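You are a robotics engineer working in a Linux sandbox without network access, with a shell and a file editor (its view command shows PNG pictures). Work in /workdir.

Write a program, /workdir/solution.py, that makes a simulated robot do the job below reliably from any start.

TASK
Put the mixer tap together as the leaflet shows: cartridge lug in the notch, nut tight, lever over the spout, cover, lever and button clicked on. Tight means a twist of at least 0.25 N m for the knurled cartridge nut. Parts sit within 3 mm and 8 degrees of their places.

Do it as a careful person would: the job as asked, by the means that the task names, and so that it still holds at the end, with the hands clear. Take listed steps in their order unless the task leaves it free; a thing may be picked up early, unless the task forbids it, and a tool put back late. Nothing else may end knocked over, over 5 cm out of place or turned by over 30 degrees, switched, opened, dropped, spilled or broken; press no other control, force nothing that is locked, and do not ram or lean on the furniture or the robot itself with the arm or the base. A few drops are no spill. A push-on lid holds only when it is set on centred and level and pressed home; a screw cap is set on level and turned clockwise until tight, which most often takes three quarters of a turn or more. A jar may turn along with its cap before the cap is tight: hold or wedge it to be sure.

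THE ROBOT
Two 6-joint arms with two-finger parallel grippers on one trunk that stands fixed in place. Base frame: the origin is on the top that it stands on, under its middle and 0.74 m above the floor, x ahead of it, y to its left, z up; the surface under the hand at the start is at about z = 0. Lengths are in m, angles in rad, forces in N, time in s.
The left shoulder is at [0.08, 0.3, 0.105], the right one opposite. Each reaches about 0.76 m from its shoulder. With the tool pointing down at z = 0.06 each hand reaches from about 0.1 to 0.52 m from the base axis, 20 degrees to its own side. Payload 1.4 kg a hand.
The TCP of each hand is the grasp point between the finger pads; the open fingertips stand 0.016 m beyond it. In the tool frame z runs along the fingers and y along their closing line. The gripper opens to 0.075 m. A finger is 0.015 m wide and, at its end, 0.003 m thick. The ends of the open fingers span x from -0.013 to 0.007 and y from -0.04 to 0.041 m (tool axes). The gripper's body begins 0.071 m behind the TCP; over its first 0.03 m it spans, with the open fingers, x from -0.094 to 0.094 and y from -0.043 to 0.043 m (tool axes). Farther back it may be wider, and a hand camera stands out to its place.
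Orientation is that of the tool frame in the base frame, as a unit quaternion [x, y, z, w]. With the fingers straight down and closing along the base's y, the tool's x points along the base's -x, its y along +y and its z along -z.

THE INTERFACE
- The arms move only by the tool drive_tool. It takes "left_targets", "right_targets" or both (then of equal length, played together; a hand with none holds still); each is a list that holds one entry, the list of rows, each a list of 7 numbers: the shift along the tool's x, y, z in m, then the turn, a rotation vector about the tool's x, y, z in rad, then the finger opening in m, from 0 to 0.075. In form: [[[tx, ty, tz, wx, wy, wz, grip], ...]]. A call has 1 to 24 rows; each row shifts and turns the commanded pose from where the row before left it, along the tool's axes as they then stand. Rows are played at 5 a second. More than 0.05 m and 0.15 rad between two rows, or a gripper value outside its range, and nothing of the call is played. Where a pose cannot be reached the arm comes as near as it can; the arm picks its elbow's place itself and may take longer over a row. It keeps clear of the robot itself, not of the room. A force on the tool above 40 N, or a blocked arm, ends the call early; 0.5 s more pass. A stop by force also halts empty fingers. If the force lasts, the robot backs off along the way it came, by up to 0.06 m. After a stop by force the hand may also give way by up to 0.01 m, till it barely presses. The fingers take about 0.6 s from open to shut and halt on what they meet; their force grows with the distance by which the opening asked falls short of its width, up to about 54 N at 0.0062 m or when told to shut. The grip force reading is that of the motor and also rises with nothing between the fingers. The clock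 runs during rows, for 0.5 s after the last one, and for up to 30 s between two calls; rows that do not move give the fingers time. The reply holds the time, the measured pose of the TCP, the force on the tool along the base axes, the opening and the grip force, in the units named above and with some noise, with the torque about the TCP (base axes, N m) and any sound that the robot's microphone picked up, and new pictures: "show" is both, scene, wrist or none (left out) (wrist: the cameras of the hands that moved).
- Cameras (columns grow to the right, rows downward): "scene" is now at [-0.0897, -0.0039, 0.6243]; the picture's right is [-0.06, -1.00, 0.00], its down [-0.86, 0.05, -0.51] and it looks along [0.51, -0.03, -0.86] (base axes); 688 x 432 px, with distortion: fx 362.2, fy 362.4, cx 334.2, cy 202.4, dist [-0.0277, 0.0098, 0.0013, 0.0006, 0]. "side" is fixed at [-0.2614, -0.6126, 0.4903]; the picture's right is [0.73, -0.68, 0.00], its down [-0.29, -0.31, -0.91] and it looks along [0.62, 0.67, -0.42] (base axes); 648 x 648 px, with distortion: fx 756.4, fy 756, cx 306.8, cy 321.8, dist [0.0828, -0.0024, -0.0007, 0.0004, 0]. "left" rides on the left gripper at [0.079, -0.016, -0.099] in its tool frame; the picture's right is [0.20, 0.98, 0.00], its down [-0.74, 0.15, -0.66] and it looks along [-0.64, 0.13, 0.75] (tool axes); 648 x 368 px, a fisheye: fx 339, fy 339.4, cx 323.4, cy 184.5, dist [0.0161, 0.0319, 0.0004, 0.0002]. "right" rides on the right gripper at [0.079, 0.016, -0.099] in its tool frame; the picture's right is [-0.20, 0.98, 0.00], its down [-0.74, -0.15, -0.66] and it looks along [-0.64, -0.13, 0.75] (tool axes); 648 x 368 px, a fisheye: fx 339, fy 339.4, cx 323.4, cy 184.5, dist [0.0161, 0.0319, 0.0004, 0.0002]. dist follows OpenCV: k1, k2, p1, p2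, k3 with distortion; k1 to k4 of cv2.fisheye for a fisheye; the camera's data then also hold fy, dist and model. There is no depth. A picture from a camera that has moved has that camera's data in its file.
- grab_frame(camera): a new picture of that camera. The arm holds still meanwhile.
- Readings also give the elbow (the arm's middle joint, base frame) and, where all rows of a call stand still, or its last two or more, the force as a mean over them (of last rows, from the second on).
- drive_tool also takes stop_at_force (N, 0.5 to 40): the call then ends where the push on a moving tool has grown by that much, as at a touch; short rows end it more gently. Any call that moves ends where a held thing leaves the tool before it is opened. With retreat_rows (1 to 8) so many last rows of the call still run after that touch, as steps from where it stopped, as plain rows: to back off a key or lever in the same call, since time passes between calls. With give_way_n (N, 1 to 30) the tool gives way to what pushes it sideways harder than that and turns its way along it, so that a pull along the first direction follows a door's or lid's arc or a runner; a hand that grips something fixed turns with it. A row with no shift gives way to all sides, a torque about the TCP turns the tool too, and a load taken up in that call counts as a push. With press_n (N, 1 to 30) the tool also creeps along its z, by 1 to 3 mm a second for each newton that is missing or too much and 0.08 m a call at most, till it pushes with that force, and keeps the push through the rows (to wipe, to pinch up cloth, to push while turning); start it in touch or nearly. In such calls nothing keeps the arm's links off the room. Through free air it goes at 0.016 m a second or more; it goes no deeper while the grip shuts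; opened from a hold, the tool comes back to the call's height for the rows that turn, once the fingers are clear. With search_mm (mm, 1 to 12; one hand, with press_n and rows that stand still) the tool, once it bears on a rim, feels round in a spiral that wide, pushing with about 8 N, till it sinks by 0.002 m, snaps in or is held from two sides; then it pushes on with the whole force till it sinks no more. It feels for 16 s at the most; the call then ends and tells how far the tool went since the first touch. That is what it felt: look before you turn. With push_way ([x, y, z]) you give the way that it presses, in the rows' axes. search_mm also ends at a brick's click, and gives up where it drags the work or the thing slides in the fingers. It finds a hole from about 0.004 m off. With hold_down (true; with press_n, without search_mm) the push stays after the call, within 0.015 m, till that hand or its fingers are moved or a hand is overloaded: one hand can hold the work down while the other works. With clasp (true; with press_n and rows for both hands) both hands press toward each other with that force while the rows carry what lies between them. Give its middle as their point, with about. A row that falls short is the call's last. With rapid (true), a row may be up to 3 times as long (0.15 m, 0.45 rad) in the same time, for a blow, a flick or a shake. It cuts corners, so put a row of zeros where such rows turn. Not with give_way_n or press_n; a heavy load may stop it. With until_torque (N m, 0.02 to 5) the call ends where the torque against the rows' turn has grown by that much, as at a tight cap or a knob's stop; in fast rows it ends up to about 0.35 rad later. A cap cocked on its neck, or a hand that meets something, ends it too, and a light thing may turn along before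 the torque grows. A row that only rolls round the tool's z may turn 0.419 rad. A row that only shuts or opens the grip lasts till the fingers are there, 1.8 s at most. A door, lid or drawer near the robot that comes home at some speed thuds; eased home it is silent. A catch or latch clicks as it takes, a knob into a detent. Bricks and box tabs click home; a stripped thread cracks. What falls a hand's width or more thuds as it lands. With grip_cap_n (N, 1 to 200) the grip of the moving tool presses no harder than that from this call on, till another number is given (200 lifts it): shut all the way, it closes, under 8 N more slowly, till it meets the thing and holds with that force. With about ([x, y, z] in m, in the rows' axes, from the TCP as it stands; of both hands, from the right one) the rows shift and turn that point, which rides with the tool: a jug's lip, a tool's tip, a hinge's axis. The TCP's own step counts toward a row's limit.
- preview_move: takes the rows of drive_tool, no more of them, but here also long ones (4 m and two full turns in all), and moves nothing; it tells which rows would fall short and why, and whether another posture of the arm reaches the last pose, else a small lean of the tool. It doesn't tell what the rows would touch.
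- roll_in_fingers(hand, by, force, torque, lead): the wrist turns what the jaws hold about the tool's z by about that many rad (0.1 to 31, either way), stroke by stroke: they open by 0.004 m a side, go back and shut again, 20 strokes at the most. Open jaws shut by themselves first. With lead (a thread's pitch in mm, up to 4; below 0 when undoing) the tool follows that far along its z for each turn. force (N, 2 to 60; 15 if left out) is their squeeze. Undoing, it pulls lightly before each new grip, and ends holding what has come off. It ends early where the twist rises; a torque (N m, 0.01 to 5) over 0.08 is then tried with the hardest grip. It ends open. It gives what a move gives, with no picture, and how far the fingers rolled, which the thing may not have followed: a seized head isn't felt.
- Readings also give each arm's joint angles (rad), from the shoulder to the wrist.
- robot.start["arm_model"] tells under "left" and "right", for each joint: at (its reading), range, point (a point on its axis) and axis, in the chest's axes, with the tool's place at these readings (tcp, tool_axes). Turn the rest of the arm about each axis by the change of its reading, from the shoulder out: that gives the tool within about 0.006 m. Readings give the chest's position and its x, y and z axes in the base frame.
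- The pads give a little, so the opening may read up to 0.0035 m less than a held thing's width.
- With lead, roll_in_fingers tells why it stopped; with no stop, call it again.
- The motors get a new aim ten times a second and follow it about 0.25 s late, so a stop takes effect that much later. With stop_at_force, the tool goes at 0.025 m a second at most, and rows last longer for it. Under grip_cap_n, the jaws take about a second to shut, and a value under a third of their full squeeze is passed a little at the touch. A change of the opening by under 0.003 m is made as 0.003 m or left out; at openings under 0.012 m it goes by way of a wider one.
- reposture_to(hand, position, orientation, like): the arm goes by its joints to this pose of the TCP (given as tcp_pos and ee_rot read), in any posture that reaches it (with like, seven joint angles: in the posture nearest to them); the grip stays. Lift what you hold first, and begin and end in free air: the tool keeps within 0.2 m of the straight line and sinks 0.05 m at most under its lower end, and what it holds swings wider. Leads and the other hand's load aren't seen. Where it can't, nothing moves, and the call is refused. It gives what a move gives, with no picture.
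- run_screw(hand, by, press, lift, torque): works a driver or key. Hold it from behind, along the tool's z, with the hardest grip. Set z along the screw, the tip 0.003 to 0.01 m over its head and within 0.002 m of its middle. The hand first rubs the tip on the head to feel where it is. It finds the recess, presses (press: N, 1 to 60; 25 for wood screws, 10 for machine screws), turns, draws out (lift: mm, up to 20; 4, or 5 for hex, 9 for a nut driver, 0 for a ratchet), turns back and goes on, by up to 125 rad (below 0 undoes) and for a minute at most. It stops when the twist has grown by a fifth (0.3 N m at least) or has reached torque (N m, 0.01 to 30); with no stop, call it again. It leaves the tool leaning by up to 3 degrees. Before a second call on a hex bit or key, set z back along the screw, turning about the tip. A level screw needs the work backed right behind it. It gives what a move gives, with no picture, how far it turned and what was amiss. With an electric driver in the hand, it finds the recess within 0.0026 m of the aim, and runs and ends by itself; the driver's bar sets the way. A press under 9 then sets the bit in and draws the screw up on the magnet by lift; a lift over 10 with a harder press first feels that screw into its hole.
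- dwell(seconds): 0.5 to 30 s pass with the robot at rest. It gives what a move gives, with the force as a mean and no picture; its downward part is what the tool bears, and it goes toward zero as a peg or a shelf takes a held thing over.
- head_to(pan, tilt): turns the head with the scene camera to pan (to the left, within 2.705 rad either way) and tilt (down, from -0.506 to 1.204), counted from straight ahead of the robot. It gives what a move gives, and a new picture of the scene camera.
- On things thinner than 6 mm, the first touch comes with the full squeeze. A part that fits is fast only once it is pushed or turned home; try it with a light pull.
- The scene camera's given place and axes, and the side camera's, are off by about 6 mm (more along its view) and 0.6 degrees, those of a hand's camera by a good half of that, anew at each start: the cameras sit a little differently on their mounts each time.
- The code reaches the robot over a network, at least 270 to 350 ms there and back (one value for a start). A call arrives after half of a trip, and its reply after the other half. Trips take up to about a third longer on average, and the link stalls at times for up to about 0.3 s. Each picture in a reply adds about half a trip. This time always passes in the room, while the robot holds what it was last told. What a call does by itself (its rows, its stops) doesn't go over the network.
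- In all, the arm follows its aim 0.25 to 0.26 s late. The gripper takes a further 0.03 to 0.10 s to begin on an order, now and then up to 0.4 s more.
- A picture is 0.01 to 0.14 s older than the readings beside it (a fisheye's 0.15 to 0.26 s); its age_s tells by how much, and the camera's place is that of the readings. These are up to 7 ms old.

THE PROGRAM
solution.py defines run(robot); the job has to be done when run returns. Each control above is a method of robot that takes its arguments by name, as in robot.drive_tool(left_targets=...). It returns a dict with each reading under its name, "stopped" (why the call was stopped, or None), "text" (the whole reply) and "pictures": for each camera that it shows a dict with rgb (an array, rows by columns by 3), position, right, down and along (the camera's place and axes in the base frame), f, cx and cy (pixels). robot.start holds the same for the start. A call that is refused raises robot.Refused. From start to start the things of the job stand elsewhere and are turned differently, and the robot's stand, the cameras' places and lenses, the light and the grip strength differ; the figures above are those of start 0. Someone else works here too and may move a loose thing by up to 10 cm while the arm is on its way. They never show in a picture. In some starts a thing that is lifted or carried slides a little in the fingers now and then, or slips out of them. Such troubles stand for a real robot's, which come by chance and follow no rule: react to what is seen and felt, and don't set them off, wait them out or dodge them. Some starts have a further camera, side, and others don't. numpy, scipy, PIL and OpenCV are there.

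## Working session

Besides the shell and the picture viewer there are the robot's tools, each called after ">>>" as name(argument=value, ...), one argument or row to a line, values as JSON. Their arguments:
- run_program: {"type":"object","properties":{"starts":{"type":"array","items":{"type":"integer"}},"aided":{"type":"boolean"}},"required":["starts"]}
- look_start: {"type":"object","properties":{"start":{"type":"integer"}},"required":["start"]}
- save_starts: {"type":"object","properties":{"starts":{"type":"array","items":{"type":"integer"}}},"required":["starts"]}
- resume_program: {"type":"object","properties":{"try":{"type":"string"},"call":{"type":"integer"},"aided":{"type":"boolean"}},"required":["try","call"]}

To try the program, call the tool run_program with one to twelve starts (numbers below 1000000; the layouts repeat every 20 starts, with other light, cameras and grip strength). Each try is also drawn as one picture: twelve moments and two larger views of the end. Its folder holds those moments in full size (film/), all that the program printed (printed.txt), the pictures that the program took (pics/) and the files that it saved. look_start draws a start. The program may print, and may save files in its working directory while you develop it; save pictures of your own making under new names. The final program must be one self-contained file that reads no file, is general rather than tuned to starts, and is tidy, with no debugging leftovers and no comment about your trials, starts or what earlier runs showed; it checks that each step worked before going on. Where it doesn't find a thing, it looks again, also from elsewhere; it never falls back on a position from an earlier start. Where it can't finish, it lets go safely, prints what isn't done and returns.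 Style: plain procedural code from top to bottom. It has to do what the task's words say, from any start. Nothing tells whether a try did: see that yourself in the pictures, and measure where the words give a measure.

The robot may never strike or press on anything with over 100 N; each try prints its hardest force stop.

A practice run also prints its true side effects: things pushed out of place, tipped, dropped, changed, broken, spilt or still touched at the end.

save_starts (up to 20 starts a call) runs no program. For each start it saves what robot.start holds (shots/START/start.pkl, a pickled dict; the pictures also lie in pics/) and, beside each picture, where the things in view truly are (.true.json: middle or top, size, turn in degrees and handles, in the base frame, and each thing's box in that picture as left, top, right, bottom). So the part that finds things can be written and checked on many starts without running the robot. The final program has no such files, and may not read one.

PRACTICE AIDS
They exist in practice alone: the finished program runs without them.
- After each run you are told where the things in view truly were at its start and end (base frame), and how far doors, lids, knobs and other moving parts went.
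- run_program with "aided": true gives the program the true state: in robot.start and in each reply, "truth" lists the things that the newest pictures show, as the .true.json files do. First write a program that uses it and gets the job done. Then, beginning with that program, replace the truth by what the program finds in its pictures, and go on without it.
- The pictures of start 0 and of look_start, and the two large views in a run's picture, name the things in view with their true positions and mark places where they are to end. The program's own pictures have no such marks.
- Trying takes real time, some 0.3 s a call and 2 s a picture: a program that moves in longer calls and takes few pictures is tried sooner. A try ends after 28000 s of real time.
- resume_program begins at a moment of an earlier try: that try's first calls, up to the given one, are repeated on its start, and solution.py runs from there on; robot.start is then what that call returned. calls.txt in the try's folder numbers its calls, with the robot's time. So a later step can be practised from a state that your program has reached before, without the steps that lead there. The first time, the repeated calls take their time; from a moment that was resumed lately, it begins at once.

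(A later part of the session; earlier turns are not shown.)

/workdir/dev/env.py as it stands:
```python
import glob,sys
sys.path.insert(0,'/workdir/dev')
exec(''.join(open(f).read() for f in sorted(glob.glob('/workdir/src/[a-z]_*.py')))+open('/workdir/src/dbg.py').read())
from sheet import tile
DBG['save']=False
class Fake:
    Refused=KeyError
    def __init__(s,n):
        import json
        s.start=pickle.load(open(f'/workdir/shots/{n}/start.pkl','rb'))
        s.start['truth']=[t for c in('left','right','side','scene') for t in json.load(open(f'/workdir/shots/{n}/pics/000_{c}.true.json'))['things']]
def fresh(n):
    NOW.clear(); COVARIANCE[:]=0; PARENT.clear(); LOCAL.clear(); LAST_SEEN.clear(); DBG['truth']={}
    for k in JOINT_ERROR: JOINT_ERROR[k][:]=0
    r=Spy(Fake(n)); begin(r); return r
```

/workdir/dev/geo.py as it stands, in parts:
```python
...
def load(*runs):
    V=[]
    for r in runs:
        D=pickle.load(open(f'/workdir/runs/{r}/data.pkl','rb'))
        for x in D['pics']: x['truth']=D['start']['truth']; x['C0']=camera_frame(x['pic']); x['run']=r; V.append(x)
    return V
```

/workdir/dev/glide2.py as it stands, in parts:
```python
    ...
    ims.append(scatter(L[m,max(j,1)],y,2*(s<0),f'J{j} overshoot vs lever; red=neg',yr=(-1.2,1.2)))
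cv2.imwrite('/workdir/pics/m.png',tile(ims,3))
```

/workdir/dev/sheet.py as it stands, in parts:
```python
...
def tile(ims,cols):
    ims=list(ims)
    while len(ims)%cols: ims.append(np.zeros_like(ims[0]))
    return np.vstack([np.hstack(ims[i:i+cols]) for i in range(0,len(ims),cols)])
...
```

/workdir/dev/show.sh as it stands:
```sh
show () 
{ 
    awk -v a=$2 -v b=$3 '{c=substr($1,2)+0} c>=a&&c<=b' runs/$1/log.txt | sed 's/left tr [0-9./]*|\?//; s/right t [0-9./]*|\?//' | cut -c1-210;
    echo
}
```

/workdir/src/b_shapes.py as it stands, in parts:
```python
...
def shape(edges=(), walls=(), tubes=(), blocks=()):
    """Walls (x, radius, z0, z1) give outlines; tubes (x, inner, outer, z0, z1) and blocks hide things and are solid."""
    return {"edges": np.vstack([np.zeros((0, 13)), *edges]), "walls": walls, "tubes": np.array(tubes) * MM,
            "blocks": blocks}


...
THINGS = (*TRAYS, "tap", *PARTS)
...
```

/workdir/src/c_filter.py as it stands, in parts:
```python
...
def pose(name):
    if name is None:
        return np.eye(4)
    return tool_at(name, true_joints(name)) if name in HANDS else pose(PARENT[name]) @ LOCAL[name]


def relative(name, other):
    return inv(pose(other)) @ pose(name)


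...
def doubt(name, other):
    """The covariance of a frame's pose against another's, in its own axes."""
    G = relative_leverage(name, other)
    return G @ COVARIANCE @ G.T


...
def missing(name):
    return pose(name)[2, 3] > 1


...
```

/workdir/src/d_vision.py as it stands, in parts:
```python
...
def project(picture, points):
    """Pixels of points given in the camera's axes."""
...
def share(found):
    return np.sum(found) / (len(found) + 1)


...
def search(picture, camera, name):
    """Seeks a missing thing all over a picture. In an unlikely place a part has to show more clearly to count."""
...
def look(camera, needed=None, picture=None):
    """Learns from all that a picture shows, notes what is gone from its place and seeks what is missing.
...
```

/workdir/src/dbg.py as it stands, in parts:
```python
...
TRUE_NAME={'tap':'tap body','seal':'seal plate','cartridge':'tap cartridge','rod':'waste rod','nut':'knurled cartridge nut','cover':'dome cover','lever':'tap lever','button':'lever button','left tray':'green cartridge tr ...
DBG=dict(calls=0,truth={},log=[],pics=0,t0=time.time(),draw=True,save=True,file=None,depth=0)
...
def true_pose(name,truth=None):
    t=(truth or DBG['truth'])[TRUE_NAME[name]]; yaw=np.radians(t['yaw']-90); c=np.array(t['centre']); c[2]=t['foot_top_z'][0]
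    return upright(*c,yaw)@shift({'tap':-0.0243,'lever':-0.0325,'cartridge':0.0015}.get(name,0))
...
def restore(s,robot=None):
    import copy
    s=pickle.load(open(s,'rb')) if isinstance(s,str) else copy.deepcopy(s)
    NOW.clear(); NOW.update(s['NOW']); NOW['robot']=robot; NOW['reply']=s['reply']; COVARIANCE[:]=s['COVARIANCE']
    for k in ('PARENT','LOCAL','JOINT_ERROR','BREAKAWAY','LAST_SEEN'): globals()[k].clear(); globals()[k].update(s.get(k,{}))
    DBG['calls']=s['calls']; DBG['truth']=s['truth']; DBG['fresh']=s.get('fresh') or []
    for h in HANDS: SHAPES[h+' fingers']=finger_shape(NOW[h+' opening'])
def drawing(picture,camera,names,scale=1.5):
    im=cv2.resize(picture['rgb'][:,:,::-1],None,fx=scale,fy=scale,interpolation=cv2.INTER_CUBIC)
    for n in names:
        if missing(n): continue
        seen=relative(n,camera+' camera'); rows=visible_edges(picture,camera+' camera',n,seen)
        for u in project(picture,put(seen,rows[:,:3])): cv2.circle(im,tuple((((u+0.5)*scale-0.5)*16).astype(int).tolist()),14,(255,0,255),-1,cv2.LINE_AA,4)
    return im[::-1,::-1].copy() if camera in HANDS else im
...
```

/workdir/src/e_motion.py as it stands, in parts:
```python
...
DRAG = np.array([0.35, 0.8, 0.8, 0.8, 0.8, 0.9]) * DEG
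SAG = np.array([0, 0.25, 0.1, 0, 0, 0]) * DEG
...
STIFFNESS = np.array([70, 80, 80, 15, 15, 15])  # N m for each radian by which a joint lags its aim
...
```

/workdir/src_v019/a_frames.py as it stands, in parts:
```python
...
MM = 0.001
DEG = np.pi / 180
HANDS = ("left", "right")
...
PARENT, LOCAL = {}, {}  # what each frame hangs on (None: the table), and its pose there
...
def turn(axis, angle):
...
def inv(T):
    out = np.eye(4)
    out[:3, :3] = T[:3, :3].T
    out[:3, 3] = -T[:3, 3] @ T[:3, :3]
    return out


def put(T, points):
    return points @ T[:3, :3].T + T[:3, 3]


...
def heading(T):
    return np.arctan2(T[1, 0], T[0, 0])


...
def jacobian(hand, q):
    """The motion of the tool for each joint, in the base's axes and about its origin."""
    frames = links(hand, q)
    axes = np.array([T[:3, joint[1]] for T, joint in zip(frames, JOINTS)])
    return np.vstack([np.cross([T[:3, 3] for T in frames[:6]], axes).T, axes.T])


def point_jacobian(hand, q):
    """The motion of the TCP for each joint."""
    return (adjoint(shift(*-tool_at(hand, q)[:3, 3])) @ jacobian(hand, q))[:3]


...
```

```bash
cd /workdir; cat > dev/glide5.py <<'EOF'
exec(open("/workdir/dev/env.py").read())
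from scipy.optimize import minimize,least_squares
K=np.load('/workdir/dev/glides.npy'); way,miss,moved,q,last,L=(K[:,4+6*i:10+6*i] for i in range(6))
fresh(0)
J=np.array([jacobian(HANDS[int(k[2])],x*DEG) for k,x in zip(K,q)]); Ji=np.linalg.inv(J); P=np.array([point_jacobian(HANDS[int(k[2])],x*DEG) for k,x in zip(K,q)])
raw=miss+SAG/DEG-way*DRAG/DEG   # q - aim with drag
groups=[np.flatnonzero((K[:,0]==s)&(K[:,2]==h)) for s in np.unique(K[:,0]) for h in (0,1)]
def sim(p,show=False):
    d0=p[:6]; dl=np.r_[0,p[6:9],0,0]; w=p[9]; g,g2,clip=p[10:13]; R=np.zeros((len(K),6))
    for idx in groups:
        D=np.zeros(6); extra=np.zeros(6)
        for i in idx:
            drag=np.maximum(d0+dl*(np.abs(L[i])-[0,.3,.28,.04,0,0]),0.3)+extra
            pred=-way[i]*drag+w*(-L[i])/STIFFNESS/DEG+Ji[i]@D/DEG
            R[i]=r=raw[i]-pred; r=np.clip(r,-clip,clip)*(np.abs(way[i])>0.5)
            D+=J[i]@(g*r*DEG); extra-=g2*r*way[i]
    E=np.einsum('nij,nj->ni',P,R)*DEG*1000
    if show: print('p',p,'\n joints',R.std(0),'tcp mean',E.mean(0),'sd',E.std(0),'z pct',np.percentile(E[:,2],[1,5,50,95,99]))
    return np.r_[E.ravel(),R.ravel()*3]
p=np.array([.35,.8,.8,.8,.8,.9,0,0,0,1,0,0,1.]); sim(p,1)
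p=np.array([.5,.95,.85,.9,.9,.9,2.9,2.6,3.8,1,0,0,1.]); sim(p,1)
p=np.array([.5,.95,.85,.9,.9,.9,2.9,2.6,3.8,1,.3,0,1.]); sim(p,1)
p=np.array([.5,.95,.85,.9,.9,.9,2.9,2.6,3.8,1,.3,.1,1.]); sim(p,1)
r=least_squares(sim,p,loss='soft_l1',f_scale=2,max_nfev=15); sim(r.x,1)
EOF
python3 dev/glide5.py; grep -c "joints allow" runs/023_start41/calls.txt; python3 - <<'EOF'
import pickle
log=pickle.load(open('/workdir/runs/023_start41/log.pkl','rb'))
for e in log:
    if 'joints allow' in e['r'].get('text',''): print(e['call'],[l for l in e['r']['text'].split('\n') if 'joints allow' in l][0][:200])
EOF
```

```text
p [0.35 0.8  0.8  0.8  0.8  0.9  0.   0.   0.   1.   0.   0.   1.  ] 
 joints [0.27 0.64 0.93 0.85 0.31 0.39] tcp mean [0.22 0.08 1.7 ] sd [1.9  1.52 3.88] z pct [-7.57 -4.47  1.7   7.61 15.06]
p [0.5  0.95 0.85 0.9  0.9  0.9  2.9  2.6  3.8  1.   0.   0.   1.  ] 
 joints [0.23 0.52 0.91 0.81 0.29 0.39] tcp mean [0.17 0.04 0.9 ] sd [1.84 1.45 3.  ] z pct [-7.43 -4.02  1.07  5.29  8.61]
p [0.5  0.95 0.85 0.9  0.9  0.9  2.9  2.6  3.8  1.   0.3  0.   1.  ] 
 joints [0.24 0.49 0.87 0.78 0.33 0.34] tcp mean [-0.13  0.04  0.4 ] sd [1.65 1.3  2.88] z pct [-8.35 -4.2   0.5   4.69  7.93]
p [0.5  0.95 0.85 0.9  0.9  0.9  2.9  2.6  3.8  1.   0.3  0.1  1.  ] 
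 joints [0.23 0.47 0.84 0.7  0.31 0.27] tcp mean [-0.15  0.01  0.38] sd [1.61 1.31 2.87] z pct [-8.61 -3.94  0.35  5.08  7.87]
p [0.47 1.03 0.95 1.05 0.99 1.11 3.5  0.28 1.31 0.4  0.2  0.04 0.73] 
 joints [0.21 0.47 0.83 0.68 0.26 0.25] tcp mean [-0.11  0.07 -0.22] sd [1.41 1.19 2.62] z pct [-7.97 -4.19 -0.09  3.81  6.73]
0
2 right joints allow a turn about the tool's z of: [2.094, -2.094]
3 left joints allow a turn about the tool's z of: [4.363, 0.0]
5 left joints allow a turn about the tool's z of: [2.269, -2.094]
6 left joints allow a turn about the tool's z of: [0.698, -3.665]
8 left joints allow a turn about the tool's z of: [2.269, -2.094]
9 left joints allow a turn about the tool's z of: [2.967, -1.396]
11 left joints allow a turn about the tool's z of: [2.269, -1.92]
12 right joints allow a turn about the tool's z of: [3.665, -0.873]
13 right joints allow a turn about the tool's z of: [3.491, -0.873]
15 right joints allow a turn about the tool's z of: [1.047, -3.142]
16 right joints allow a turn about the tool's z of: [1.047, -3.142]
18 right joints allow a turn about the tool's z of: [0.175, -4.189]
21 right joints allow a turn about the tool's z of: [2.269, -1.92]
22 left joints allow a turn about the tool's z of: [3.491, -1.047]
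24 left joints allow a turn about the tool's z of: [1.047, -1.047]
26 left joints allow a turn about the tool's z of: [1.047, -1.047]
27 left joints allow a turn about the tool's z of: [1.047, -1.047]
28 left joints allow a turn about the tool's z of: [1.047, -1.047]
29 left joints allow a turn about the tool's z of: [1.047, -1.047]
30 left joints allow a turn about the tool's z of: [1.047, -1.047]
31 left joints allow a turn about the tool's z of: [3.491, -1.047]
33 left joints allow a turn about the tool's z of: [2.269, -1.92]
35 left joints allow a turn about the tool's z of: [2.269, -1.92]
36 left joints allow a turn about the tool's z of: [2.269, -1.92]
37 left joints allow a turn about the tool's z of: [2.269, -1.92]
38 left joints allow a turn about the tool's z of: [2.269, -1.92]
40 left joints allow a turn about the tool's z of: [2.269, -1.92]
41 left joints allow a turn about the tool's z of: [2.269, -1.92]
42 left joints allow a turn about the tool's z of: [2.269, -1.92]
43 left joints allow a turn about the tool's z of: [2.269, -1.92]
44 left joints allow a turn about the tool's z of: [2.269, -1.92]
45 left joints allow a turn about the tool's z of: [2.269, -1.92]
46 left joints allow a turn about the tool's z of: [2.269, -1.92]
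47 left joints allow a turn about the tool's z of: [2.269, -1.92]
48 left joints allow a turn about the tool's z of: [2.269, -1.92]
49 left joints allow a turn about the tool's z of: [2.269, -1.92]
50 left joints allow a turn about the tool's z of: [2.269, -1.92]
53 left joints allow a turn about the tool's z of: [4.189, -0.175]
55 left joints allow a turn about the tool's z of: [1.222, -3.316]
56 left joints allow a turn about the tool's z of: [0.175, -4.189]
58 left joints allow a turn about the tool's z of: [0.175, -4.189]
60 left joints allow a turn about the tool's z of: [0.175, -4.189]
61 left joints allow a turn about the tool's z of: [0.175, -4.189]
62 left joints allow a turn about the tool's z of: [0.175, -4.189]
63 left joints allow a turn about the tool's z of: [0.175, -4.189]
64 left joints allow a turn about the tool's z of: [0.175, -4.189]
65 left joints allow a turn about the tool's z of: [0.175, -4.189]
67 left joints allow a turn about the tool's z of: [3.142, -1.047]
69 left joints allow a turn about the tool's z of: [3.142, -1.047]
70 left joints allow a turn about the tool's z of: [3.142, -1.047]
71 left joints allow a turn about the tool's z of: [3.142, -1.047]
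72 left joints allow a turn about the tool's z of: [3.142, -1.047]
74 left joints allow a turn about the tool's z of: [3.142, -1.047]
75 left joints allow a turn about the tool's z of: [3.142, -1.047]
76 left joints allow a turn about the tool's z of: [3.142, -1.047]
77 left joints allow a turn about the tool's z of: [3.142, -1.047]
78 left joints allow a turn about the tool's z of: [3.142, -1.047]
79 left joints allow a turn about the tool's z of: [3.142, -1.047]
80 left joints allow a turn about the tool's z of: [3.142, -1.047]
81 left joints allow a turn about the tool's z of: [3.142, -1.047]
82 left joints allow a turn about the tool's z of: [3.142, -1.047]
83 left joints allow a turn about the tool's z of: [3.142, -1.047]
84 left joints allow a turn about the tool's z of: [3.142, -1.047]
85 left joints allow a turn about the tool's z of: [3.142, -1.047]
86 left joints allow a turn about the tool's z of: [3.142, -1.047]
87 left joints allow a turn about the tool's z of: [3.142, -1.047]
88 left joints allow a turn about the tool's z of: [3.142, -1.047]
89 left joints allow a turn about the tool's z of: [3.142, -1.047]
90 left joints allow a turn about the tool's z of: [3.142, -1.047]
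91 left joints allow a turn about the tool's z of: [3.142, -1.047]
92 left joints allow a turn about the tool's z of: [3.142, -1.047]
93 left joints allow a turn about the tool's z of: [3.142, -1.047]
94 left joints allow a turn about the tool's z of: [3.142, -1.047]
95 left joints allow a turn about the tool's z of: [3.142, -1.047]
96 left joints allow a turn about the tool's z of: [3.142, -1.047]
97 left joints allow a turn about the tool's z of: [3.142, -1.047]
100 left joints allow a turn about the tool's z of: [0.524, -3.84]
102 left joints allow a turn about the tool's z of: [0.524, -3.84]
104 left joints allow a turn about the tool's z of: [0.524, -3.84]
105 left joints allow a turn about the tool's z of: [0.524, -3.84]
106 left joints allow a turn about the tool's z of: [0.524, -3.84]
107 left joints allow a turn about the tool's z of: [0.524, -3.84]
108 left joints allow a turn about the tool's z of: [0.524, -3.84]
109 left joints allow a turn about the tool's z of: [0.524, -3.84]
111 left joints allow a turn about the tool's z of: [2.967, -1.222]
113 left joints allow a turn about the tool's z of: [2.967, -1.222]
114 left joints allow a turn about the tool's z of: [2.967, -1.222]
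115 left joints allow a turn about the tool's z of: [2.967, -1.222]
116 left joints allow a turn about the tool's z of: [2.967, -1.222]
118 left joints allow a turn about the tool's z of: [2.967, -1.222]
119 left joints allow a turn about the tool's z of: [2.967, -1.222]
120 left joints allow a turn about the tool's z of: [2.967, -1.222]
121 left joints allow a turn about the tool's z of: [2.967, -1.222]
122 left joints allow a turn about the tool's z of: [2.967, -1.222]
123 left joints allow a turn about the tool's z of: [2.967, -1.222]
124 left joints allow a turn about the tool's z of: [2.967, -1.222]
125 left joints allow a turn about the tool's z of: [2.967, -1.222]
126 left joints allow a turn about the tool's z of: [2.967, -1.222]
128 left joints allow a turn about the tool's z of: [2.967, -1.222]
129 left joints allow a turn about the tool's z of: [2.967, -1.222]
130 left joints allow a turn about the tool's z of: [2.967, -1.222]
131 left joints allow a turn about the tool's z of: [2.967, -1.222]
132 left joints allow a turn about the tool's z of: [2.967, -1.222]
133 left joints allow a turn about the tool's z of: [2.967, -1.222]
134 left joints allow a turn about the tool's z of: [2.967, -1.222]
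135 left joints allow a turn about the tool's z of: [2.967, -1.222]
136 left joints allow a turn about the tool's z of: [2.967, -1.222]
137 left joints allow a turn about the tool's z of: [2.967, -1.222]
138 left joints allow a turn about the tool's z of: [2.967, -1.222]
139 left joints allow a turn about the tool's z of: [2.967, -1.222]
140 left joints allow a turn about the tool's z of: [2.967, -1.222]
141 left joints allow a turn about the tool's z of: [2.967, -1.222]
142 left joints allow a turn about the tool's z of: [2.967, -1.222]
143 left joints allow a turn about the tool's z of: [2.967, -1.222]
146 left joints allow a turn about the tool's z of: [2.269, -1.92]
148 left joints allow a turn about the tool's z of: [2.269, -1.92]
150 left joints allow a turn about the tool's z of: [2.269, -1.92]
151 left joints allow a turn about the tool's z of: [2.269, -1.92]
152 left joints allow a turn about the tool's z of: [2.269, -1.92]
153 left joints allow a turn about the tool's z of: [4.014, -0.175]
155 left joints allow a turn about the tool's z of: [4.014, -0.175]
156 left joints allow a turn about the tool's z of: [0.698, -3.491]
157 left joints allow a turn about the tool's z of: [0.524, -3.665]
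158 left joints allow a turn about the tool's z of: [0.524, -3.665]
159 left joints allow a turn about the tool's z of: [3.84, -0.349]
160 left joints allow a turn about the tool's z of: [4.014, -0.175]
162 left joints allow a turn about the tool's z of: [4.014, -0.175]
163 left joints allow a turn about the tool's z of: [4.014, -0.175]
164 left joints allow a turn about the tool's z of: [4.014, -0.175]
165 left joints allow a turn about the tool's z of: [0.698, -3.491]
166 left joints allow a turn about the tool's z of: [0.524, -3.665]
167 left joints allow a turn about the tool's z of: [0.524, -3.665]
168 left joints allow a turn about the tool's z of: [3.84, -0.349]
169 left joints allow a turn about the tool's z of: [4.014, -0.175]
171 left joints allow a turn about the tool's z of: [4.014, -0.175]
172 left joints allow a turn about the tool's z of: [4.014, -0.175]
173 left joints allow a turn about the tool's z of: [0.698, -3.491]
174 left joints allow a turn about the tool's z of: [0.524, -3.665]
175 left joints allow a turn about the tool's z of: [0.524, -3.665]
176 left joints allow a turn about the tool's z of: [3.84, -0.349]
177 left joints allow a turn about the tool's z of: [4.014, -0.175]
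179 left joints allow a turn about the tool's z of: [4.014, -0.175]
180 left joints allow a turn about the tool's z of: [4.014, -0.175]
181 left joints allow a turn about the tool's z of: [0.698, -3.491]
182 left joints allow a turn about the tool's z of: [0.524, -3.665]
183 left joints allow a turn about the tool's z of: [0.524, -3.665]
184 left joints allow a turn about the tool's z of: [3.84, -0.349]
185 left joints allow a turn about the tool's z of: [4.014, -0.175]
187 left joints allow a turn about the tool's z of: [4.014, -0.175]
188 left joints allow a turn about the tool's z of: [4.014, -0.175]
189 left joints allow a turn about the tool's z of: [4.014, -0.175]
190 left joints allow a turn about the tool's z of: [4.014, -0.175]
191 left joints allow a turn about the tool's z of: [4.014, -0.175]
192 left joints allow a turn about the tool's z of: [0.698, -3.491]
193 left joints allow a turn about the tool's z of: [0.524, -3.665]
194 left joints allow a turn about the tool's z of: [0.524, -3.665]
195 left joints allow a turn about the tool's z of: [3.84, -0.349]
196 left joints allow a turn about the tool's z of: [4.014, -0.175]
198 left joints allow a turn about the tool's z of: [4.014, -0.175]
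199 left joints allow a turn about the tool's z of: [4.014, -0.175]
200 left joints allow a turn about the tool's z of: [4.014, -0.175]
201 left joints allow a turn about the tool's z of: [4.014, -0.175]
202 left joints allow a turn about the tool's z of: [4.014, -0.175]
203 left joints allow a turn about the tool's z of: [2.618, -1.571]
204 left joints allow a turn about the tool's z of: [2.618, -1.571]
205 left joints allow a turn about the tool's z of: [4.014, -0.175]
207 left joints allow a turn about the tool's z of: [4.014, -0.175]
208 left joints allow a turn about the tool's z of: [4.014, -0.175]
209 left joints allow a turn about the tool's z of: [4.014, -0.175]
210 left joints allow a turn about the tool's z of: [4.014, -0.175]
211 left joints allow a turn about the tool's z of: [4.014, -0.175]
212 left joints allow a turn about the tool's z of: [4.014, -0.175]
213 left joints allow a turn about the tool's z of: [3.84, -0.349]
214 left joints allow a turn about the tool's z of: [3.665, -0.524]
215 left joints allow a turn about the tool's z of: [3.491, -0.698]
216 left joints allow a turn about the tool's z of: [3.491, -0.698]
217 left joints allow a turn about the tool's z of: [3.316, -0.873]
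218 left joints allow a turn about the tool's z of: [3.142, -1.047]
219 left joints allow a turn about the tool's z of: [3.142, -1.222]
220 left joints allow a turn about the tool's z of: [2.967, -1.222]
221 left joints allow a turn about the tool's z of: [2.793, -1.396]
222 left joints allow a turn about the tool's z of: [2.618, -1.571]
223 left joints allow a turn about the tool's z of: [2.443, -1.745]
224 left joints allow a turn about the tool's z of: [2.443, -1.745]
225 left joints allow a turn about the tool's z of: [2.443, -1.745]
226 left joints allow a turn about the tool's z of: [2.443, -1.745]
227 left joints allow a turn about the tool's z of: [2.443, -1.745]
228 left joints allow a turn about the tool's z of: [2.443, -1.745]
229 left joints allow a turn about the tool's z of: [2.443, -1.745]
230 left joints allow a turn about the tool's z of: [2.443, -1.745]
231 left joints allow a turn about the tool's z of: [2.443, -1.745]
234 left joints allow a turn about the tool's z of: [2.269, -1.92]
235 right joints allow a turn about the tool's z of: [0.349, -3.84]
237 right joints allow a turn about the tool's z of: [0.349, -3.84]
239 right joints allow a turn about the tool's z of: [0.349, -3.84]
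240 right joints allow a turn about the tool's z of: [0.349, -3.84]
241 right joints allow a turn about the tool's z of: [0.349, -3.84]
242 right joints allow a turn about the tool's z of: [0.349, -3.84]
243 right joints allow a turn about the tool's z of: [0.349, -3.84]
244 right joints allow a turn about the tool's z of: [0.349, -3.84]
246 right joints allow a turn about the tool's z of: [1.92, -2.269]
248 right joints allow a turn about the tool's z of: [1.92, -2.269]
249 right joints allow a turn about the tool's z of: [1.92, -2.269]
250 right joints allow a turn about the tool's z of: [1.92, -2.269]
251 right joints allow a turn about the tool's z of: [1.92, -2.269]
253 right joints allow a turn about the tool's z of: [1.92, -2.269]
254 right joints allow a turn about the tool's z of: [1.92, -2.269]
255 right joints allow a turn about the tool's z of: [1.92, -2.269]
256 right joints allow a turn about the tool's z of: [1.92, -2.269]
257 right joints allow a turn about the tool's z of: [1.92, -2.269]
258 right joints allow a turn about the tool's z of: [1.92, -2.269]
260 right joints allow a turn about the tool's z of: [1.92, -2.269]
261 right joints allow a turn about the tool's z of: [1.92, -2.269]
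262 right joints allow a turn about the tool's z of: [1.92, -2.269]
263 right joints allow a turn about the tool's z of: [1.92, -2.269]
264 right joints allow a turn about the tool's z of: [1.92, -2.269]
265 right joints allow a turn about the tool's z of: [1.92, -2.269]
266 right joints allow a turn about the tool's z of: [1.92, -2.269]
267 right joints allow a turn about the tool's z of: [1.92, -2.269]
268 right joints allow a turn about the tool's z of: [1.92, -2.269]
269 right joints allow a turn about the tool's z of: [1.92, -2.269]
270 right joints allow a turn about the tool's z of: [1.92, -2.269]
271 right joints allow a turn about the tool's z of: [1.92, -2.269]
272 right joints allow a turn about the tool's z of: [1.92, -2.269]
273 right joints allow a turn about the tool's z of: [1.92, -2.269]
274 right joints allow a turn about the tool's z of: [1.92, -2.269]
275 right joints allow a turn about the tool's z of: [1.92, -2.269]
276 right joints allow a turn about the tool's z of: [1.92, -2.269]
277 right joints allow a turn about the tool's z of: [1.92, -2.269]
278 right joints allow a turn about the tool's z of: [1.92, -2.269]
279 right joints allow a turn about the tool's z of: [1.92, -2.269]
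280 right joints allow a turn about the tool's z of: [1.92, -2.269]
281 right joints allow a turn about the tool's z of: [1.92, -2.269]
282 right joints allow a turn about the tool's z of: [1.92, -2.269]
283 right joints allow a turn about the tool's z of: [1.92, -2.269]
284 right joints allow a turn about the tool's z of: [1.92, -2.269]
285 right joints allow a turn about the tool's z of: [1.92, -2.269]
286 right joints allow a turn about the tool's z of: [1.92, -2.269]
287 right joints allow a turn about the tool's z of: [1.92, -2.269]
288 right joints allow a turn about the tool's z of: [1.92, -2.269]
289 right joints allow a turn about the tool's z of: [1.92, -2.269]
292 right joints allow a turn about the tool's z of: [2.269, -1.92]
293 left joints allow a turn about the tool's z of: [0.524, -1.222]
294 left joints allow a turn about the tool's z of: [0.175, -1.047]
296 left joints allow a turn about the tool's z of: [1.396, -0.349]
298 left joints allow a turn about the tool's z of: [1.396, -0.349]
299 left joints allow a turn about the tool's z of: [1.396, -0.349]
300 left joints allow a turn about the tool's z of: [1.92, -0.349]
301 left joints allow a turn about the tool's z of: [1.92, -0.349]
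302 left joints allow a turn about the tool's z of: [1.92, -0.349]
303 left joints allow a turn about the tool's z of: [0.349, -1.047]
305 left joints allow a turn about the tool's z of: [3.142, -1.047]
307 left joints allow a turn about the tool's z of: [3.142, -1.047]
308 left joints allow a turn about the tool's z of: [3.142, -1.047]
309 left joints allow a turn about the tool's z of: [3.142, -1.047]
310 left joints allow a turn about the tool's z of: [3.142, -1.047]
312 left joints allow a turn about the tool's z of: [3.142, -1.047]
313 left joints allow a turn about the tool's z of: [3.142, -1.047]
314 left joints allow a turn about the tool's z of: [3.142, -1.047]
315 left joints allow a turn about the tool's z of: [3.142, -1.047]
316 left joints allow a turn about the tool's z of: [3.142, -1.047]
317 left joints allow a turn about the tool's z of: [3.142, -1.047]
318 left joints allow a turn about the tool's z of: [3.142, -1.047]
319 left joints allow a turn about the tool's z of: [3.142, -1.047]
320 left joints allow a turn about the tool's z of: [3.142, -1.047]
321 left joints allow a turn about the tool's z of: [3.142, -1.047]
322 left joints allow a turn about the tool's z of: [3.142, -1.047]
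323 left joints allow a turn about the tool's z of: [3.142, -1.047]
324 left joints allow a turn about the tool's z of: [3.142, -1.047]
325 left joints allow a turn about the tool's z of: [3.142, -1.047]
326 left joints allow a turn about the tool's z of: [3.142, -1.047]
327 left joints allow a turn about the tool's z of: [3.142, -1.047]
328 left joints allow a turn about the tool's z of: [3.142, -1.047]
329 left joints allow a turn about the tool's z of: [3.142, -1.047]
330 left joints allow a turn about the tool's z of: [3.142, -1.047]
331 left joints allow a turn about the tool's z of: [3.142, -1.047]
332 left joints allow a turn about the tool's z of: [3.142, -1.047]
333 left joints allow a turn about the tool's z of: [3.142, -1.047]
334 left joints allow a turn about the tool's z of: [3.142, -1.047]
335 left joints allow a turn about the tool's z of: [3.142, -1.047]
336 left joints allow a turn about the tool's z of: [3.142, -1.047]
339 left joints allow a turn about the tool's z of: [2.269, -1.92]
340 right joints allow a turn about the tool's z of: [3.84, -0.349]
342 right joints allow a turn about the tool's z of: [1.222, -0.175]
344 right joints allow a turn about the tool's z of: [1.222, -0.175]
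345 right joints allow a turn about the tool's z of: [1.222, -0.175]
346 right joints allow a turn about the tool's z of: [1.222, -0.175]
347 right joints allow a turn about the tool's z of: [1.222, -0.175]
348 right joints allow a turn about the tool's z of: [1.222, -0.175]
349 right joints allow a turn about the tool's z of: [4.189, -0.175]
351 right joints allow a turn about the tool's z of: [2.269, -1.92]
353 right joints allow a turn about the tool's z of: [2.269, -1.92]
354 right joints allow a turn about the tool's z of: [2.269, -1.92]
356 right joints allow a turn about the tool's z of: [2.269, -1.92]
357 right joints allow a turn about the tool's z of: [2.269, -1.92]
358 right joints allow a turn about the tool's z of: [2.269, -1.92]
359 right joints allow a turn about the tool's z of: [2.269, -1.92]
360 right joints allow a turn about the tool's z of: [2.269, -1.92]
361 right joints allow a turn about the tool's z of: [2.269, -1.92]
362 right joints allow a turn about the tool's z of: [2.269, -1.92]
363 right joints allow a turn about the tool's z of: [2.269, -1.92]
364 right joints allow a turn about the tool's z of: [2.269, -1.92]
365 right joints allow a turn about the tool's z of: [2.269, -1.92]
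366 right joints allow a turn about the tool's z of: [2.269, -1.92]
367 right joints allow a turn about the tool's z of: [2.269, -1.92]
368 right joints allow a turn about the tool's z of: [2.269, -1.92]
369 right joints allow a turn about the tool's z of: [2.269, -1.92]
370 right joints allow a turn about the tool's z of: [2.269, -1.92]
371 right joints allow a turn about the tool's z of: [2.269, -1.92]
372 right joints allow a turn about the tool's z of: [2.269, -1.92]
373 right joints allow a turn about the tool's z of: [2.269, -1.92]
374 right joints allow a turn about the tool's z of: [2.269, -1.92]
377 right joints allow a turn about the tool's z of: [1.222, -2.967]
379 right joints allow a turn about the tool's z of: [1.222, -2.967]
381 right joints allow a turn about the tool's z of: [1.222, -2.967]
382 right joints allow a turn about the tool's z of: [1.222, -2.967]
384 right joints allow a turn about the tool's z of: [2.618, -1.571]
386 right joints allow a turn about the tool's z of: [2.618, -1.571]
387 right joints allow a turn about the tool's z of: [2.618, -1.571]
388 right joints allow a turn about the tool's z of: [2.618, -1.571]
389 right joints allow a turn about the tool's z of: [2.618, -1.571]
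391 right joints allow a turn about the tool's z of: [2.618, -1.571]
392 right joints allow a turn about the tool's z of: [2.618, -1.571]
393 right joints allow a turn about the tool's z of: [2.618, -1.571]
394 right joints allow a turn about the tool's z of: [2.618, -1.571]
395 right joints allow a turn about the tool's z of: [2.618, -1.571]
396 right joints allow a turn about the tool's z of: [2.618, -1.571]
397 right joints allow a turn about the tool's z of: [2.618, -1.571]
398 right joints allow a turn about the tool's z of: [2.618, -1.571]
399 right joints allow a turn about the tool's z of: [2.618, -1.396]
400 right joints allow a turn about the tool's z of: [2.618, -1.571]
401 right joints allow a turn about the tool's z of: [2.618, -1.571]
402 right joints allow a turn about the tool's z of: [2.618, -1.571]
403 right joints allow a turn about the tool's z of: [2.618, -1.571]
404 right joints allow a turn about the tool's z of: [2.618, -1.396]
405 right joints allow a turn about the tool's z of: [2.618, -1.571]
406 right joints allow a turn about the tool's z of: [2.618, -1.571]
407 right joints allow a turn about the tool's z of: [2.618, -1.571]
409 right joints allow a turn about the tool's z of: [2.269, -1.92]
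```

```bash
cd /workdir
. dev/show.sh; show 023_start46 18 48 | cut -c1-170; show 023_start53 0 2000 | grep -A22 "fit_part rod" | head -40 | cut -c1-190
```

```text
c19   pic 6 right 0.7s: cover 0.82/104|lever 0.77/118|button 0.74/36
c19 == fit_part('seal',): sim 68s real 115s cpu 19s pics 7
c19 fit_part seal
c20   pic 7 scene 0.2s: tap 0.75/320|seal 0.79/49 e[-0.6  1.2 -0. ] t0/0|cartrid 0.72/120|nut 0.82/76|cover 0.79/143|lever 0.75/142|button 0.75/64
c22   found rod [0.36, -0.254, 0.005] yaw 137 tilt 0  e[0.5 1.1 0. ] t0/0
c22   pic 8 right 0.8s: cover 0.79/68|lever 0.73/131|button 0.77/64
c22   fetch seal
c22     grip seal right lean 25 yaw 59
c25     pic 9 right 0.1s: seal 0.80/49 e[-0.8  0.8 -0.2] t0/0|cartrid 0.73/118|nut 0.83/76
c27     pic 10 right 0.1s: seal 0.72/49 e[-1.   0.7 -0.3] t0/0|cartrid 0.75/122|nut 0.82/33
c34     pic 11 right 0.2s: cartrid 0.71/35|nut 0.84/76|seal 0.78/38 e[0.1 1.2 0.3] t1/1
c34   set_down seal
c37     pic 12 right 0.3s: tap 0.61/105|cover 0.71/53|lever 0.74/137|button 0.77/25|rod 0.73/66|seal 0.76/39 e[0.5 1.3 1.3] t0/3

c418 fit_part rod
c419   pic 66 scene 0.1s: tap 0.77/171|cover 0.72/68|lever 0.78/117|button 0.65/65
c419   fetch rod
c419     grip rod right lean 25 yaw -52
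c421     pic 67 right 0.1s: rod 0.73/64 e[-0.1  1.1 -0.1] t0/0
c423     pic 68 right 0.1s: rod 0.68/66 e[-0.1  1.1 -0.1] t0/0
c428     pic 69 right 0.2s: rod 0.68/75 e[ 0.3  1.  -0.8] t1/0
c428   set_down rod
c430     pic 70 right 0.1s: rod 0.69/75 e[ 0.8  1.9 -0. ] t0/1
c436     pic 71 right 0.1s: rod 0.62/57 e[0.5 1.9 0. ] t0/3
c436   TROUBLE fit_part rod no grip on the rod leads to the tap
c436 back_off
c436 == fit_part('rod',): sim 702s real 1105s cpu 43s pics 72
c436 fit_part rod
c437   pic 72 scene 0.1s: tap 0.77/172|cover 0.73/70|lever 0.75/117|button 0.68/65|rod 0.78/64 e[ 0.5  1.3 -0. ] t0/3
c437   fetch rod
c437     grip rod right lean 25 yaw -52
c439     pic 73 right 0.1s: rod 0.61/58 e[ 0.3  1.5 -0. ] t0/3
c441     pic 74 right 0.1s: rod 0.62/66 e[ 0.1  1.4 -0.1] t0/3
c447     pic 75 right 0.2s: rod 0.70/76 e[-0.4  0.9 -0.5] t1/2
c449   pic 76 right 0.2s: lever 0.70/42|button 0.74/58|rod 0.75/75 e[ 0.9  2.2 -0.1] t1/0
c449   line_up rod 0.07500000000000001
c454     pic 77 right 0.3s: tap 0.55/14 e[-0.   1.7 -0. ] y0 t0/0|cover 0.76/35|lever 0.70/85|button 0.73/64|rod 0.74/59 e[-0.5  1.   0.1] t2/3
c460   -> rel [-43.8   0.6  73.8] tilt 0.4 yaw 89.5 F [-1.2, -1.3, -1.2] w 0.0129
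c460   lower rod
c465     BADFIT rod  e[ 1.5  3.2 -0.9] t1/0 pic 78
c465     pic 78 right 0.2s: cover 0.73/17|lever 0.69/60|button 0.73/64|rod 0.74/67 e[ 1.5  3.2 -0.9] t1/0
c468     bear 4 12 rel [-42.4   1.2  70.7] tilt 0.8 yaw 89.4 F [-2.4, -3.7, -1.6] w 0.0129
c471     pic 79 right 0.2s: cover 0.67/21|lever 0.69/70|button 0.74/64|rod 0.73/75 e[ 0.5  2.6 -0.5] t0/1
c474     bear 4 12 rel [-44.6   1.1  55.9] tilt 1.4 yaw 89.5 F [0.1, -1.0, -1.8] w 0.0129
c480   -> rel [-44.5   0.2  53.6] tilt 0.5 yaw 89.7 F [0.1, -0.6, -1.0] w 0.0129
c481   TROUBLE fit_part rod the right arm cannot reach there
c481 back_off
c483   TROUBLE back_off the right arm cannot reach there
c483 back_off
c485   TROUBLE back_off the right arm cannot reach there
c485 back_off
c487   TROUBLE back_off the right arm cannot reach there
c487 back_off
c489   TROUBLE back_off the right arm cannot reach there
```

```bash
cd /workdir; cat > dev/bias1.py <<'EOF'
exec(open("/workdir/dev/env.py").read())
import re
res={}
for d in sorted(glob.glob(f'/workdir/runs/{sys.argv[1]}_start*')):
    lines=open(d+'/log.txt').read().split('\n')
    for a,b in zip(lines,lines[1:]):
        m=re.search(r'line_up (\w+)',a); k=re.search(r'pic (\d+) (left|right)',b)
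        if not(m and k): continue
        p=pickle.load(open(f'{d}/dbg/{int(k[1]):03d}.pkl','rb')); restore(p['state']); name=m[1]; hand=k[2]
        try: look(hand,'tap',p['picture'])
        except Trouble: continue
        if TRUE_NAME[name] not in DBG['fresh']: continue
        e=(pose(name)-true_pose(name)-pose('tap')+true_pose('tap'))[:3,3]/MM
        v=(pose(name)-pose(hand+' camera'))[:3,3]; y=np.arctan2(v[1],v[0]); e=turn(2,-y)[:3,:3]@e
        C=doubt(name,'tap')[:3,:3]; R=turn(2,-y)[:3,:3]@pose(name)[:3,:3]
        res.setdefault(name,[]).append(np.r_[e,np.sqrt(np.diag(R@C@R.T))/MM])
for n,v in res.items():
    v=np.array(v); print(n,len(v),'mean(away,left,up)',v[:,:3].mean(0),'sd',v[:,:3].std(0),'max',np.abs(v[:,:3]).max(0),'filter sd',v[:,3:].mean(0))
EOF
python3 dev/bias1.py 023; python3 - <<'EOF'
import pickle
s=pickle.load(open('/workdir/runs/023_start47/cp_91.pkl','rb')); print(s['truth']['tap cartridge'])
EOF
```

```text
seal 11 mean(away,left,up) [-0.63 -0.23  0.29] sd [0.47 0.24 0.52] max [1.26 0.52 1.39] filter sd [0.48 0.3  0.43]
cartridge 10 mean(away,left,up) [ 0.12 -0.12  0.79] sd [0.65 0.38 0.74] max [1.31 0.69 2.82] filter sd [0.38 0.27 0.36]
nut 20 mean(away,left,up) [-0.6   0.04  0.75] sd [0.57 0.41 0.5 ] max [1.56 0.79 2.14] filter sd [0.4  0.27 0.32]
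cover 20 mean(away,left,up) [-0.26  0.11  0.17] sd [0.37 0.51 0.4 ] max [1.13 1.03 1.12] filter sd [0.36 0.27 0.35]
lever 11 mean(away,left,up) [ 1.41 -0.23  0.33] sd [0.57 0.42 0.79] max [2.35 1.   2.12] filter sd [0.47 0.29 0.36]
button 10 mean(away,left,up) [-1.18  0.25  1.25] sd [1.   0.29 0.67] max [3.04 0.7  2.62] filter sd [0.61 0.31 0.45]
rod 7 mean(away,left,up) [-0.55  0.29  0.22] sd [0.4  0.6  0.24] max [1.11 1.06 0.51] filter sd [0.52 0.26 0.58]
{'name': 'tap cartridge', 'centre': [0.342, 0.063, 0.021], 'size': [0.035, 0.038, 0.058], 'yaw': 94.0, 'tilt': 90, 'foot_top_z': [-0.004, 0.047]}
```

```bash
cd /workdir; cat > dev/bias2.py <<'EOF'
exec(open("/workdir/dev/env.py").read())
import re
name=sys.argv[2]; res={}
for d in sorted(glob.glob(f'/workdir/runs/{sys.argv[1]}_start*')):
    base=None
    for f in sorted(glob.glob(d+'/dbg/*.pkl'))[1:]:
        p=pickle.load(open(f,'rb')); restore(p['state'])
        if missing(name) or missing('tap') or TRUE_NAME[name] not in DBG['truth']: continue
        st='tray' if PARENT[name] is None else 'tap' if PARENT[name]=='tap' else 'held high' if pose(name)[2,3]>0.1 else 'held low'
        hand=p['camera']
        if hand=='scene' or TRUE_NAME[name] not in DBG['fresh']: continue
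        if st=='tray' and p['needed']!=name: continue
        try: found=look(hand,None,p['picture'])
        except Trouble: continue
        if missing(name) or missing('tap') or len(found.get(name,[]))<30: continue
        e=(pose(name)-true_pose(name))[:3,3]/MM; t=(pose('tap')-true_pose('tap'))[:3,3]/MM
        v=(pose(name)-pose(hand+' camera'))[:3,3]; y=np.arctan2(v[1],v[0]); R=turn(2,-y)[:3,:3]
        res.setdefault(st,[]).append(np.r_[R@(e-t),turn(2,-heading(pose(name)))[:3,:3]@(e-t),R@t,share(found[name])])
for n,v in res.items():
    v=np.array(v); print(n,len(v),'cam',v[:,:3].mean(0),v[:,:3].std(0),'own',v[:,3:6].mean(0),v[:,3:6].std(0),'tap',v[:,6:9].mean(0),v[:,9].mean().round(2))
EOF
python3 dev/bias2.py 023 lever;  python3 dev/bias2.py 023 button; grep -A3 "line_up lever" runs/023_start51/log.txt | grep pic | cut -c1-60;  grep -A3 "line_up lever" runs/023_start41/log.txt | grep pic | cut -c1-60; grep -A3 "line_up button" runs/023_start41/log.txt runs/023_start45/log.txt | grep pic | cut -c1-70
```

```text
c304 SLID lever [-0.1  1.   1.  -1.5  0.  -3.3] 0.67 pic 2
c457 SLID lever [0. 0. 0. 0. 0. 0.] 0.48 pic 26
c290 SLID lever [-1.   0.6  0.4  1.6 -3.2  3.4] 0.68 pic 56
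c410 SLID button [-2.8  0.2 -0.6  0.1  0.1 -0.1] 0.78 pic 108
c559 BADFIT rod  e[-0.3 -0.4  1.3] t1/5 pic 148
c465 BADFIT rod  e[ 1.4  3.2 -0.9] t1/0 pic 240
c299 SLID lever [0. 0. 0. 0. 0. 0.] 0.50 pic 244
tray 36 cam [ 0.37 -0.38 -0.02] [0.63 0.54 0.15] own [-0.36  0.15 -0.02] [0.59 0.7  0.15] tap [0.46 0.5  0.06] 0.67
held low 12 cam [ 0.57 -0.61  0.23] [0.76 0.83 0.57] own [-0.12  0.25  0.23] [0.96 0.98 0.57] tap [0.52 0.28 0.  ] 0.68
held high 25 cam [ 1.3  -0.23  0.36] [0.63 0.48 0.76] own [-1.    0.6   0.36] [0.8  0.6  0.76] tap [ 0.23 -0.12  0.05] 0.66
tap 98 cam [0.32 0.18 0.18] [0.56 0.38 0.26] own [-0.13  0.1   0.18] [0.45 0.61 0.26] tap [ 0.43 -0.27  0.03] 0.69
c410 SLID button [-2.9  0.2 -0.6  0.1  0.3 -0.1] 0.79 pic 55
c559 BADFIT rod  e[-0.3 -0.4  1.3] t1/5 pic 80
c769 found rod [0.321, 0.03, 0.032] yaw -140 tilt 12  e[19.6 -0.2 12.1] t12/141
c465 BADFIT rod  e[ 1.5  3.2 -0.9] t1/0 pic 164
tray 18 cam [-0.6   0.82 -0.03] [2.08 0.99 0.09] own [-0.62  0.6  -0.03] [1.93 1.37 0.09] tap [ 0.77 -0.37  0.02] 0.73
held low 8 cam [-0.32  0.42  0.38] [1.53 0.65 0.61] own [-0.38  0.08  0.38] [1.47 0.87 0.61] tap [ 0.78 -0.23  0.03] 0.78
held high 24 cam [-1.41  0.31  1.35] [1.13 0.48 0.75] own [-1.18  0.32  1.35] [1.28 0.67 0.75] tap [ 0.75 -0.41  0.  ] 0.78
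tap 52 cam [-0.02  0.14  0.66] [0.38 0.45 0.31] own [0.01 0.02 0.66] [0.38 0.47 0.31] tap [ 0.31 -0.31  0.03] 0.7
c397     pic 66 right 0.3s: left tr 0.83/58|right t 0.79/14|
c425     pic 70 right 0.3s: left tr 0.83/59|right t 0.79/14|
c450     pic 74 right 0.2s: left tr 0.83/57|right t 0.79/14|
c474     pic 78 right 0.3s: left tr 0.84/59|right t 0.79/15|
c311     pic 55 left 0.3s: left tr 0.79/34|right t 0.81/30|t
runs/023_start41/log.txt-c355     pic 62 right 0.2s: left tr 0.73/54|c
runs/023_start45/log.txt-c511     pic 71 right 0.2s: left tr 0.84/72|t
runs/023_start45/log.txt-c537     pic 75 right 0.2s: left tr 0.85/68|r
```

```bash
cd /workdir; cat > dev/zoom.py <<'EOF'
# python3 dev/zoom.py run:pic:name ... -> raw crop and overlay, side by side
exec(open("/workdir/dev/env.py").read())
ims=[]
for a in sys.argv[1:]:
    run,k,name=a.split(':'); p=pickle.load(open(f'/workdir/runs/{run}/dbg/{int(k):03d}.pkl','rb')); restore(p['state']); pic=p['picture']; cam=p['camera']
    try: look(cam,None,pic)
    except Trouble: pass
    S=3; c=project(pic,put(relative(name,cam+' camera'),np.array([0,0,0.01])))*S; H,W=pic['rgb'].shape[:2]
    if cam in HANDS: c=np.array([W*S,H*S])-c
    x,y=int(np.clip(c[0]-230,0,W*S-460)),int(np.clip(c[1]-210,0,H*S-420))
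    ims+=[drawing(pic,cam,n,S)[y:y+420,x:x+460] for n in ([],THINGS)]
cv2.imwrite('/workdir/pics/m.png',tile(ims[0::2]+ims[1::2],len(ims)//2))
EOF
python3 dev/zoom.py 023_start51:66:lever 023_start41:55:lever 023_start45:71:button
```

```text
(no output)
```

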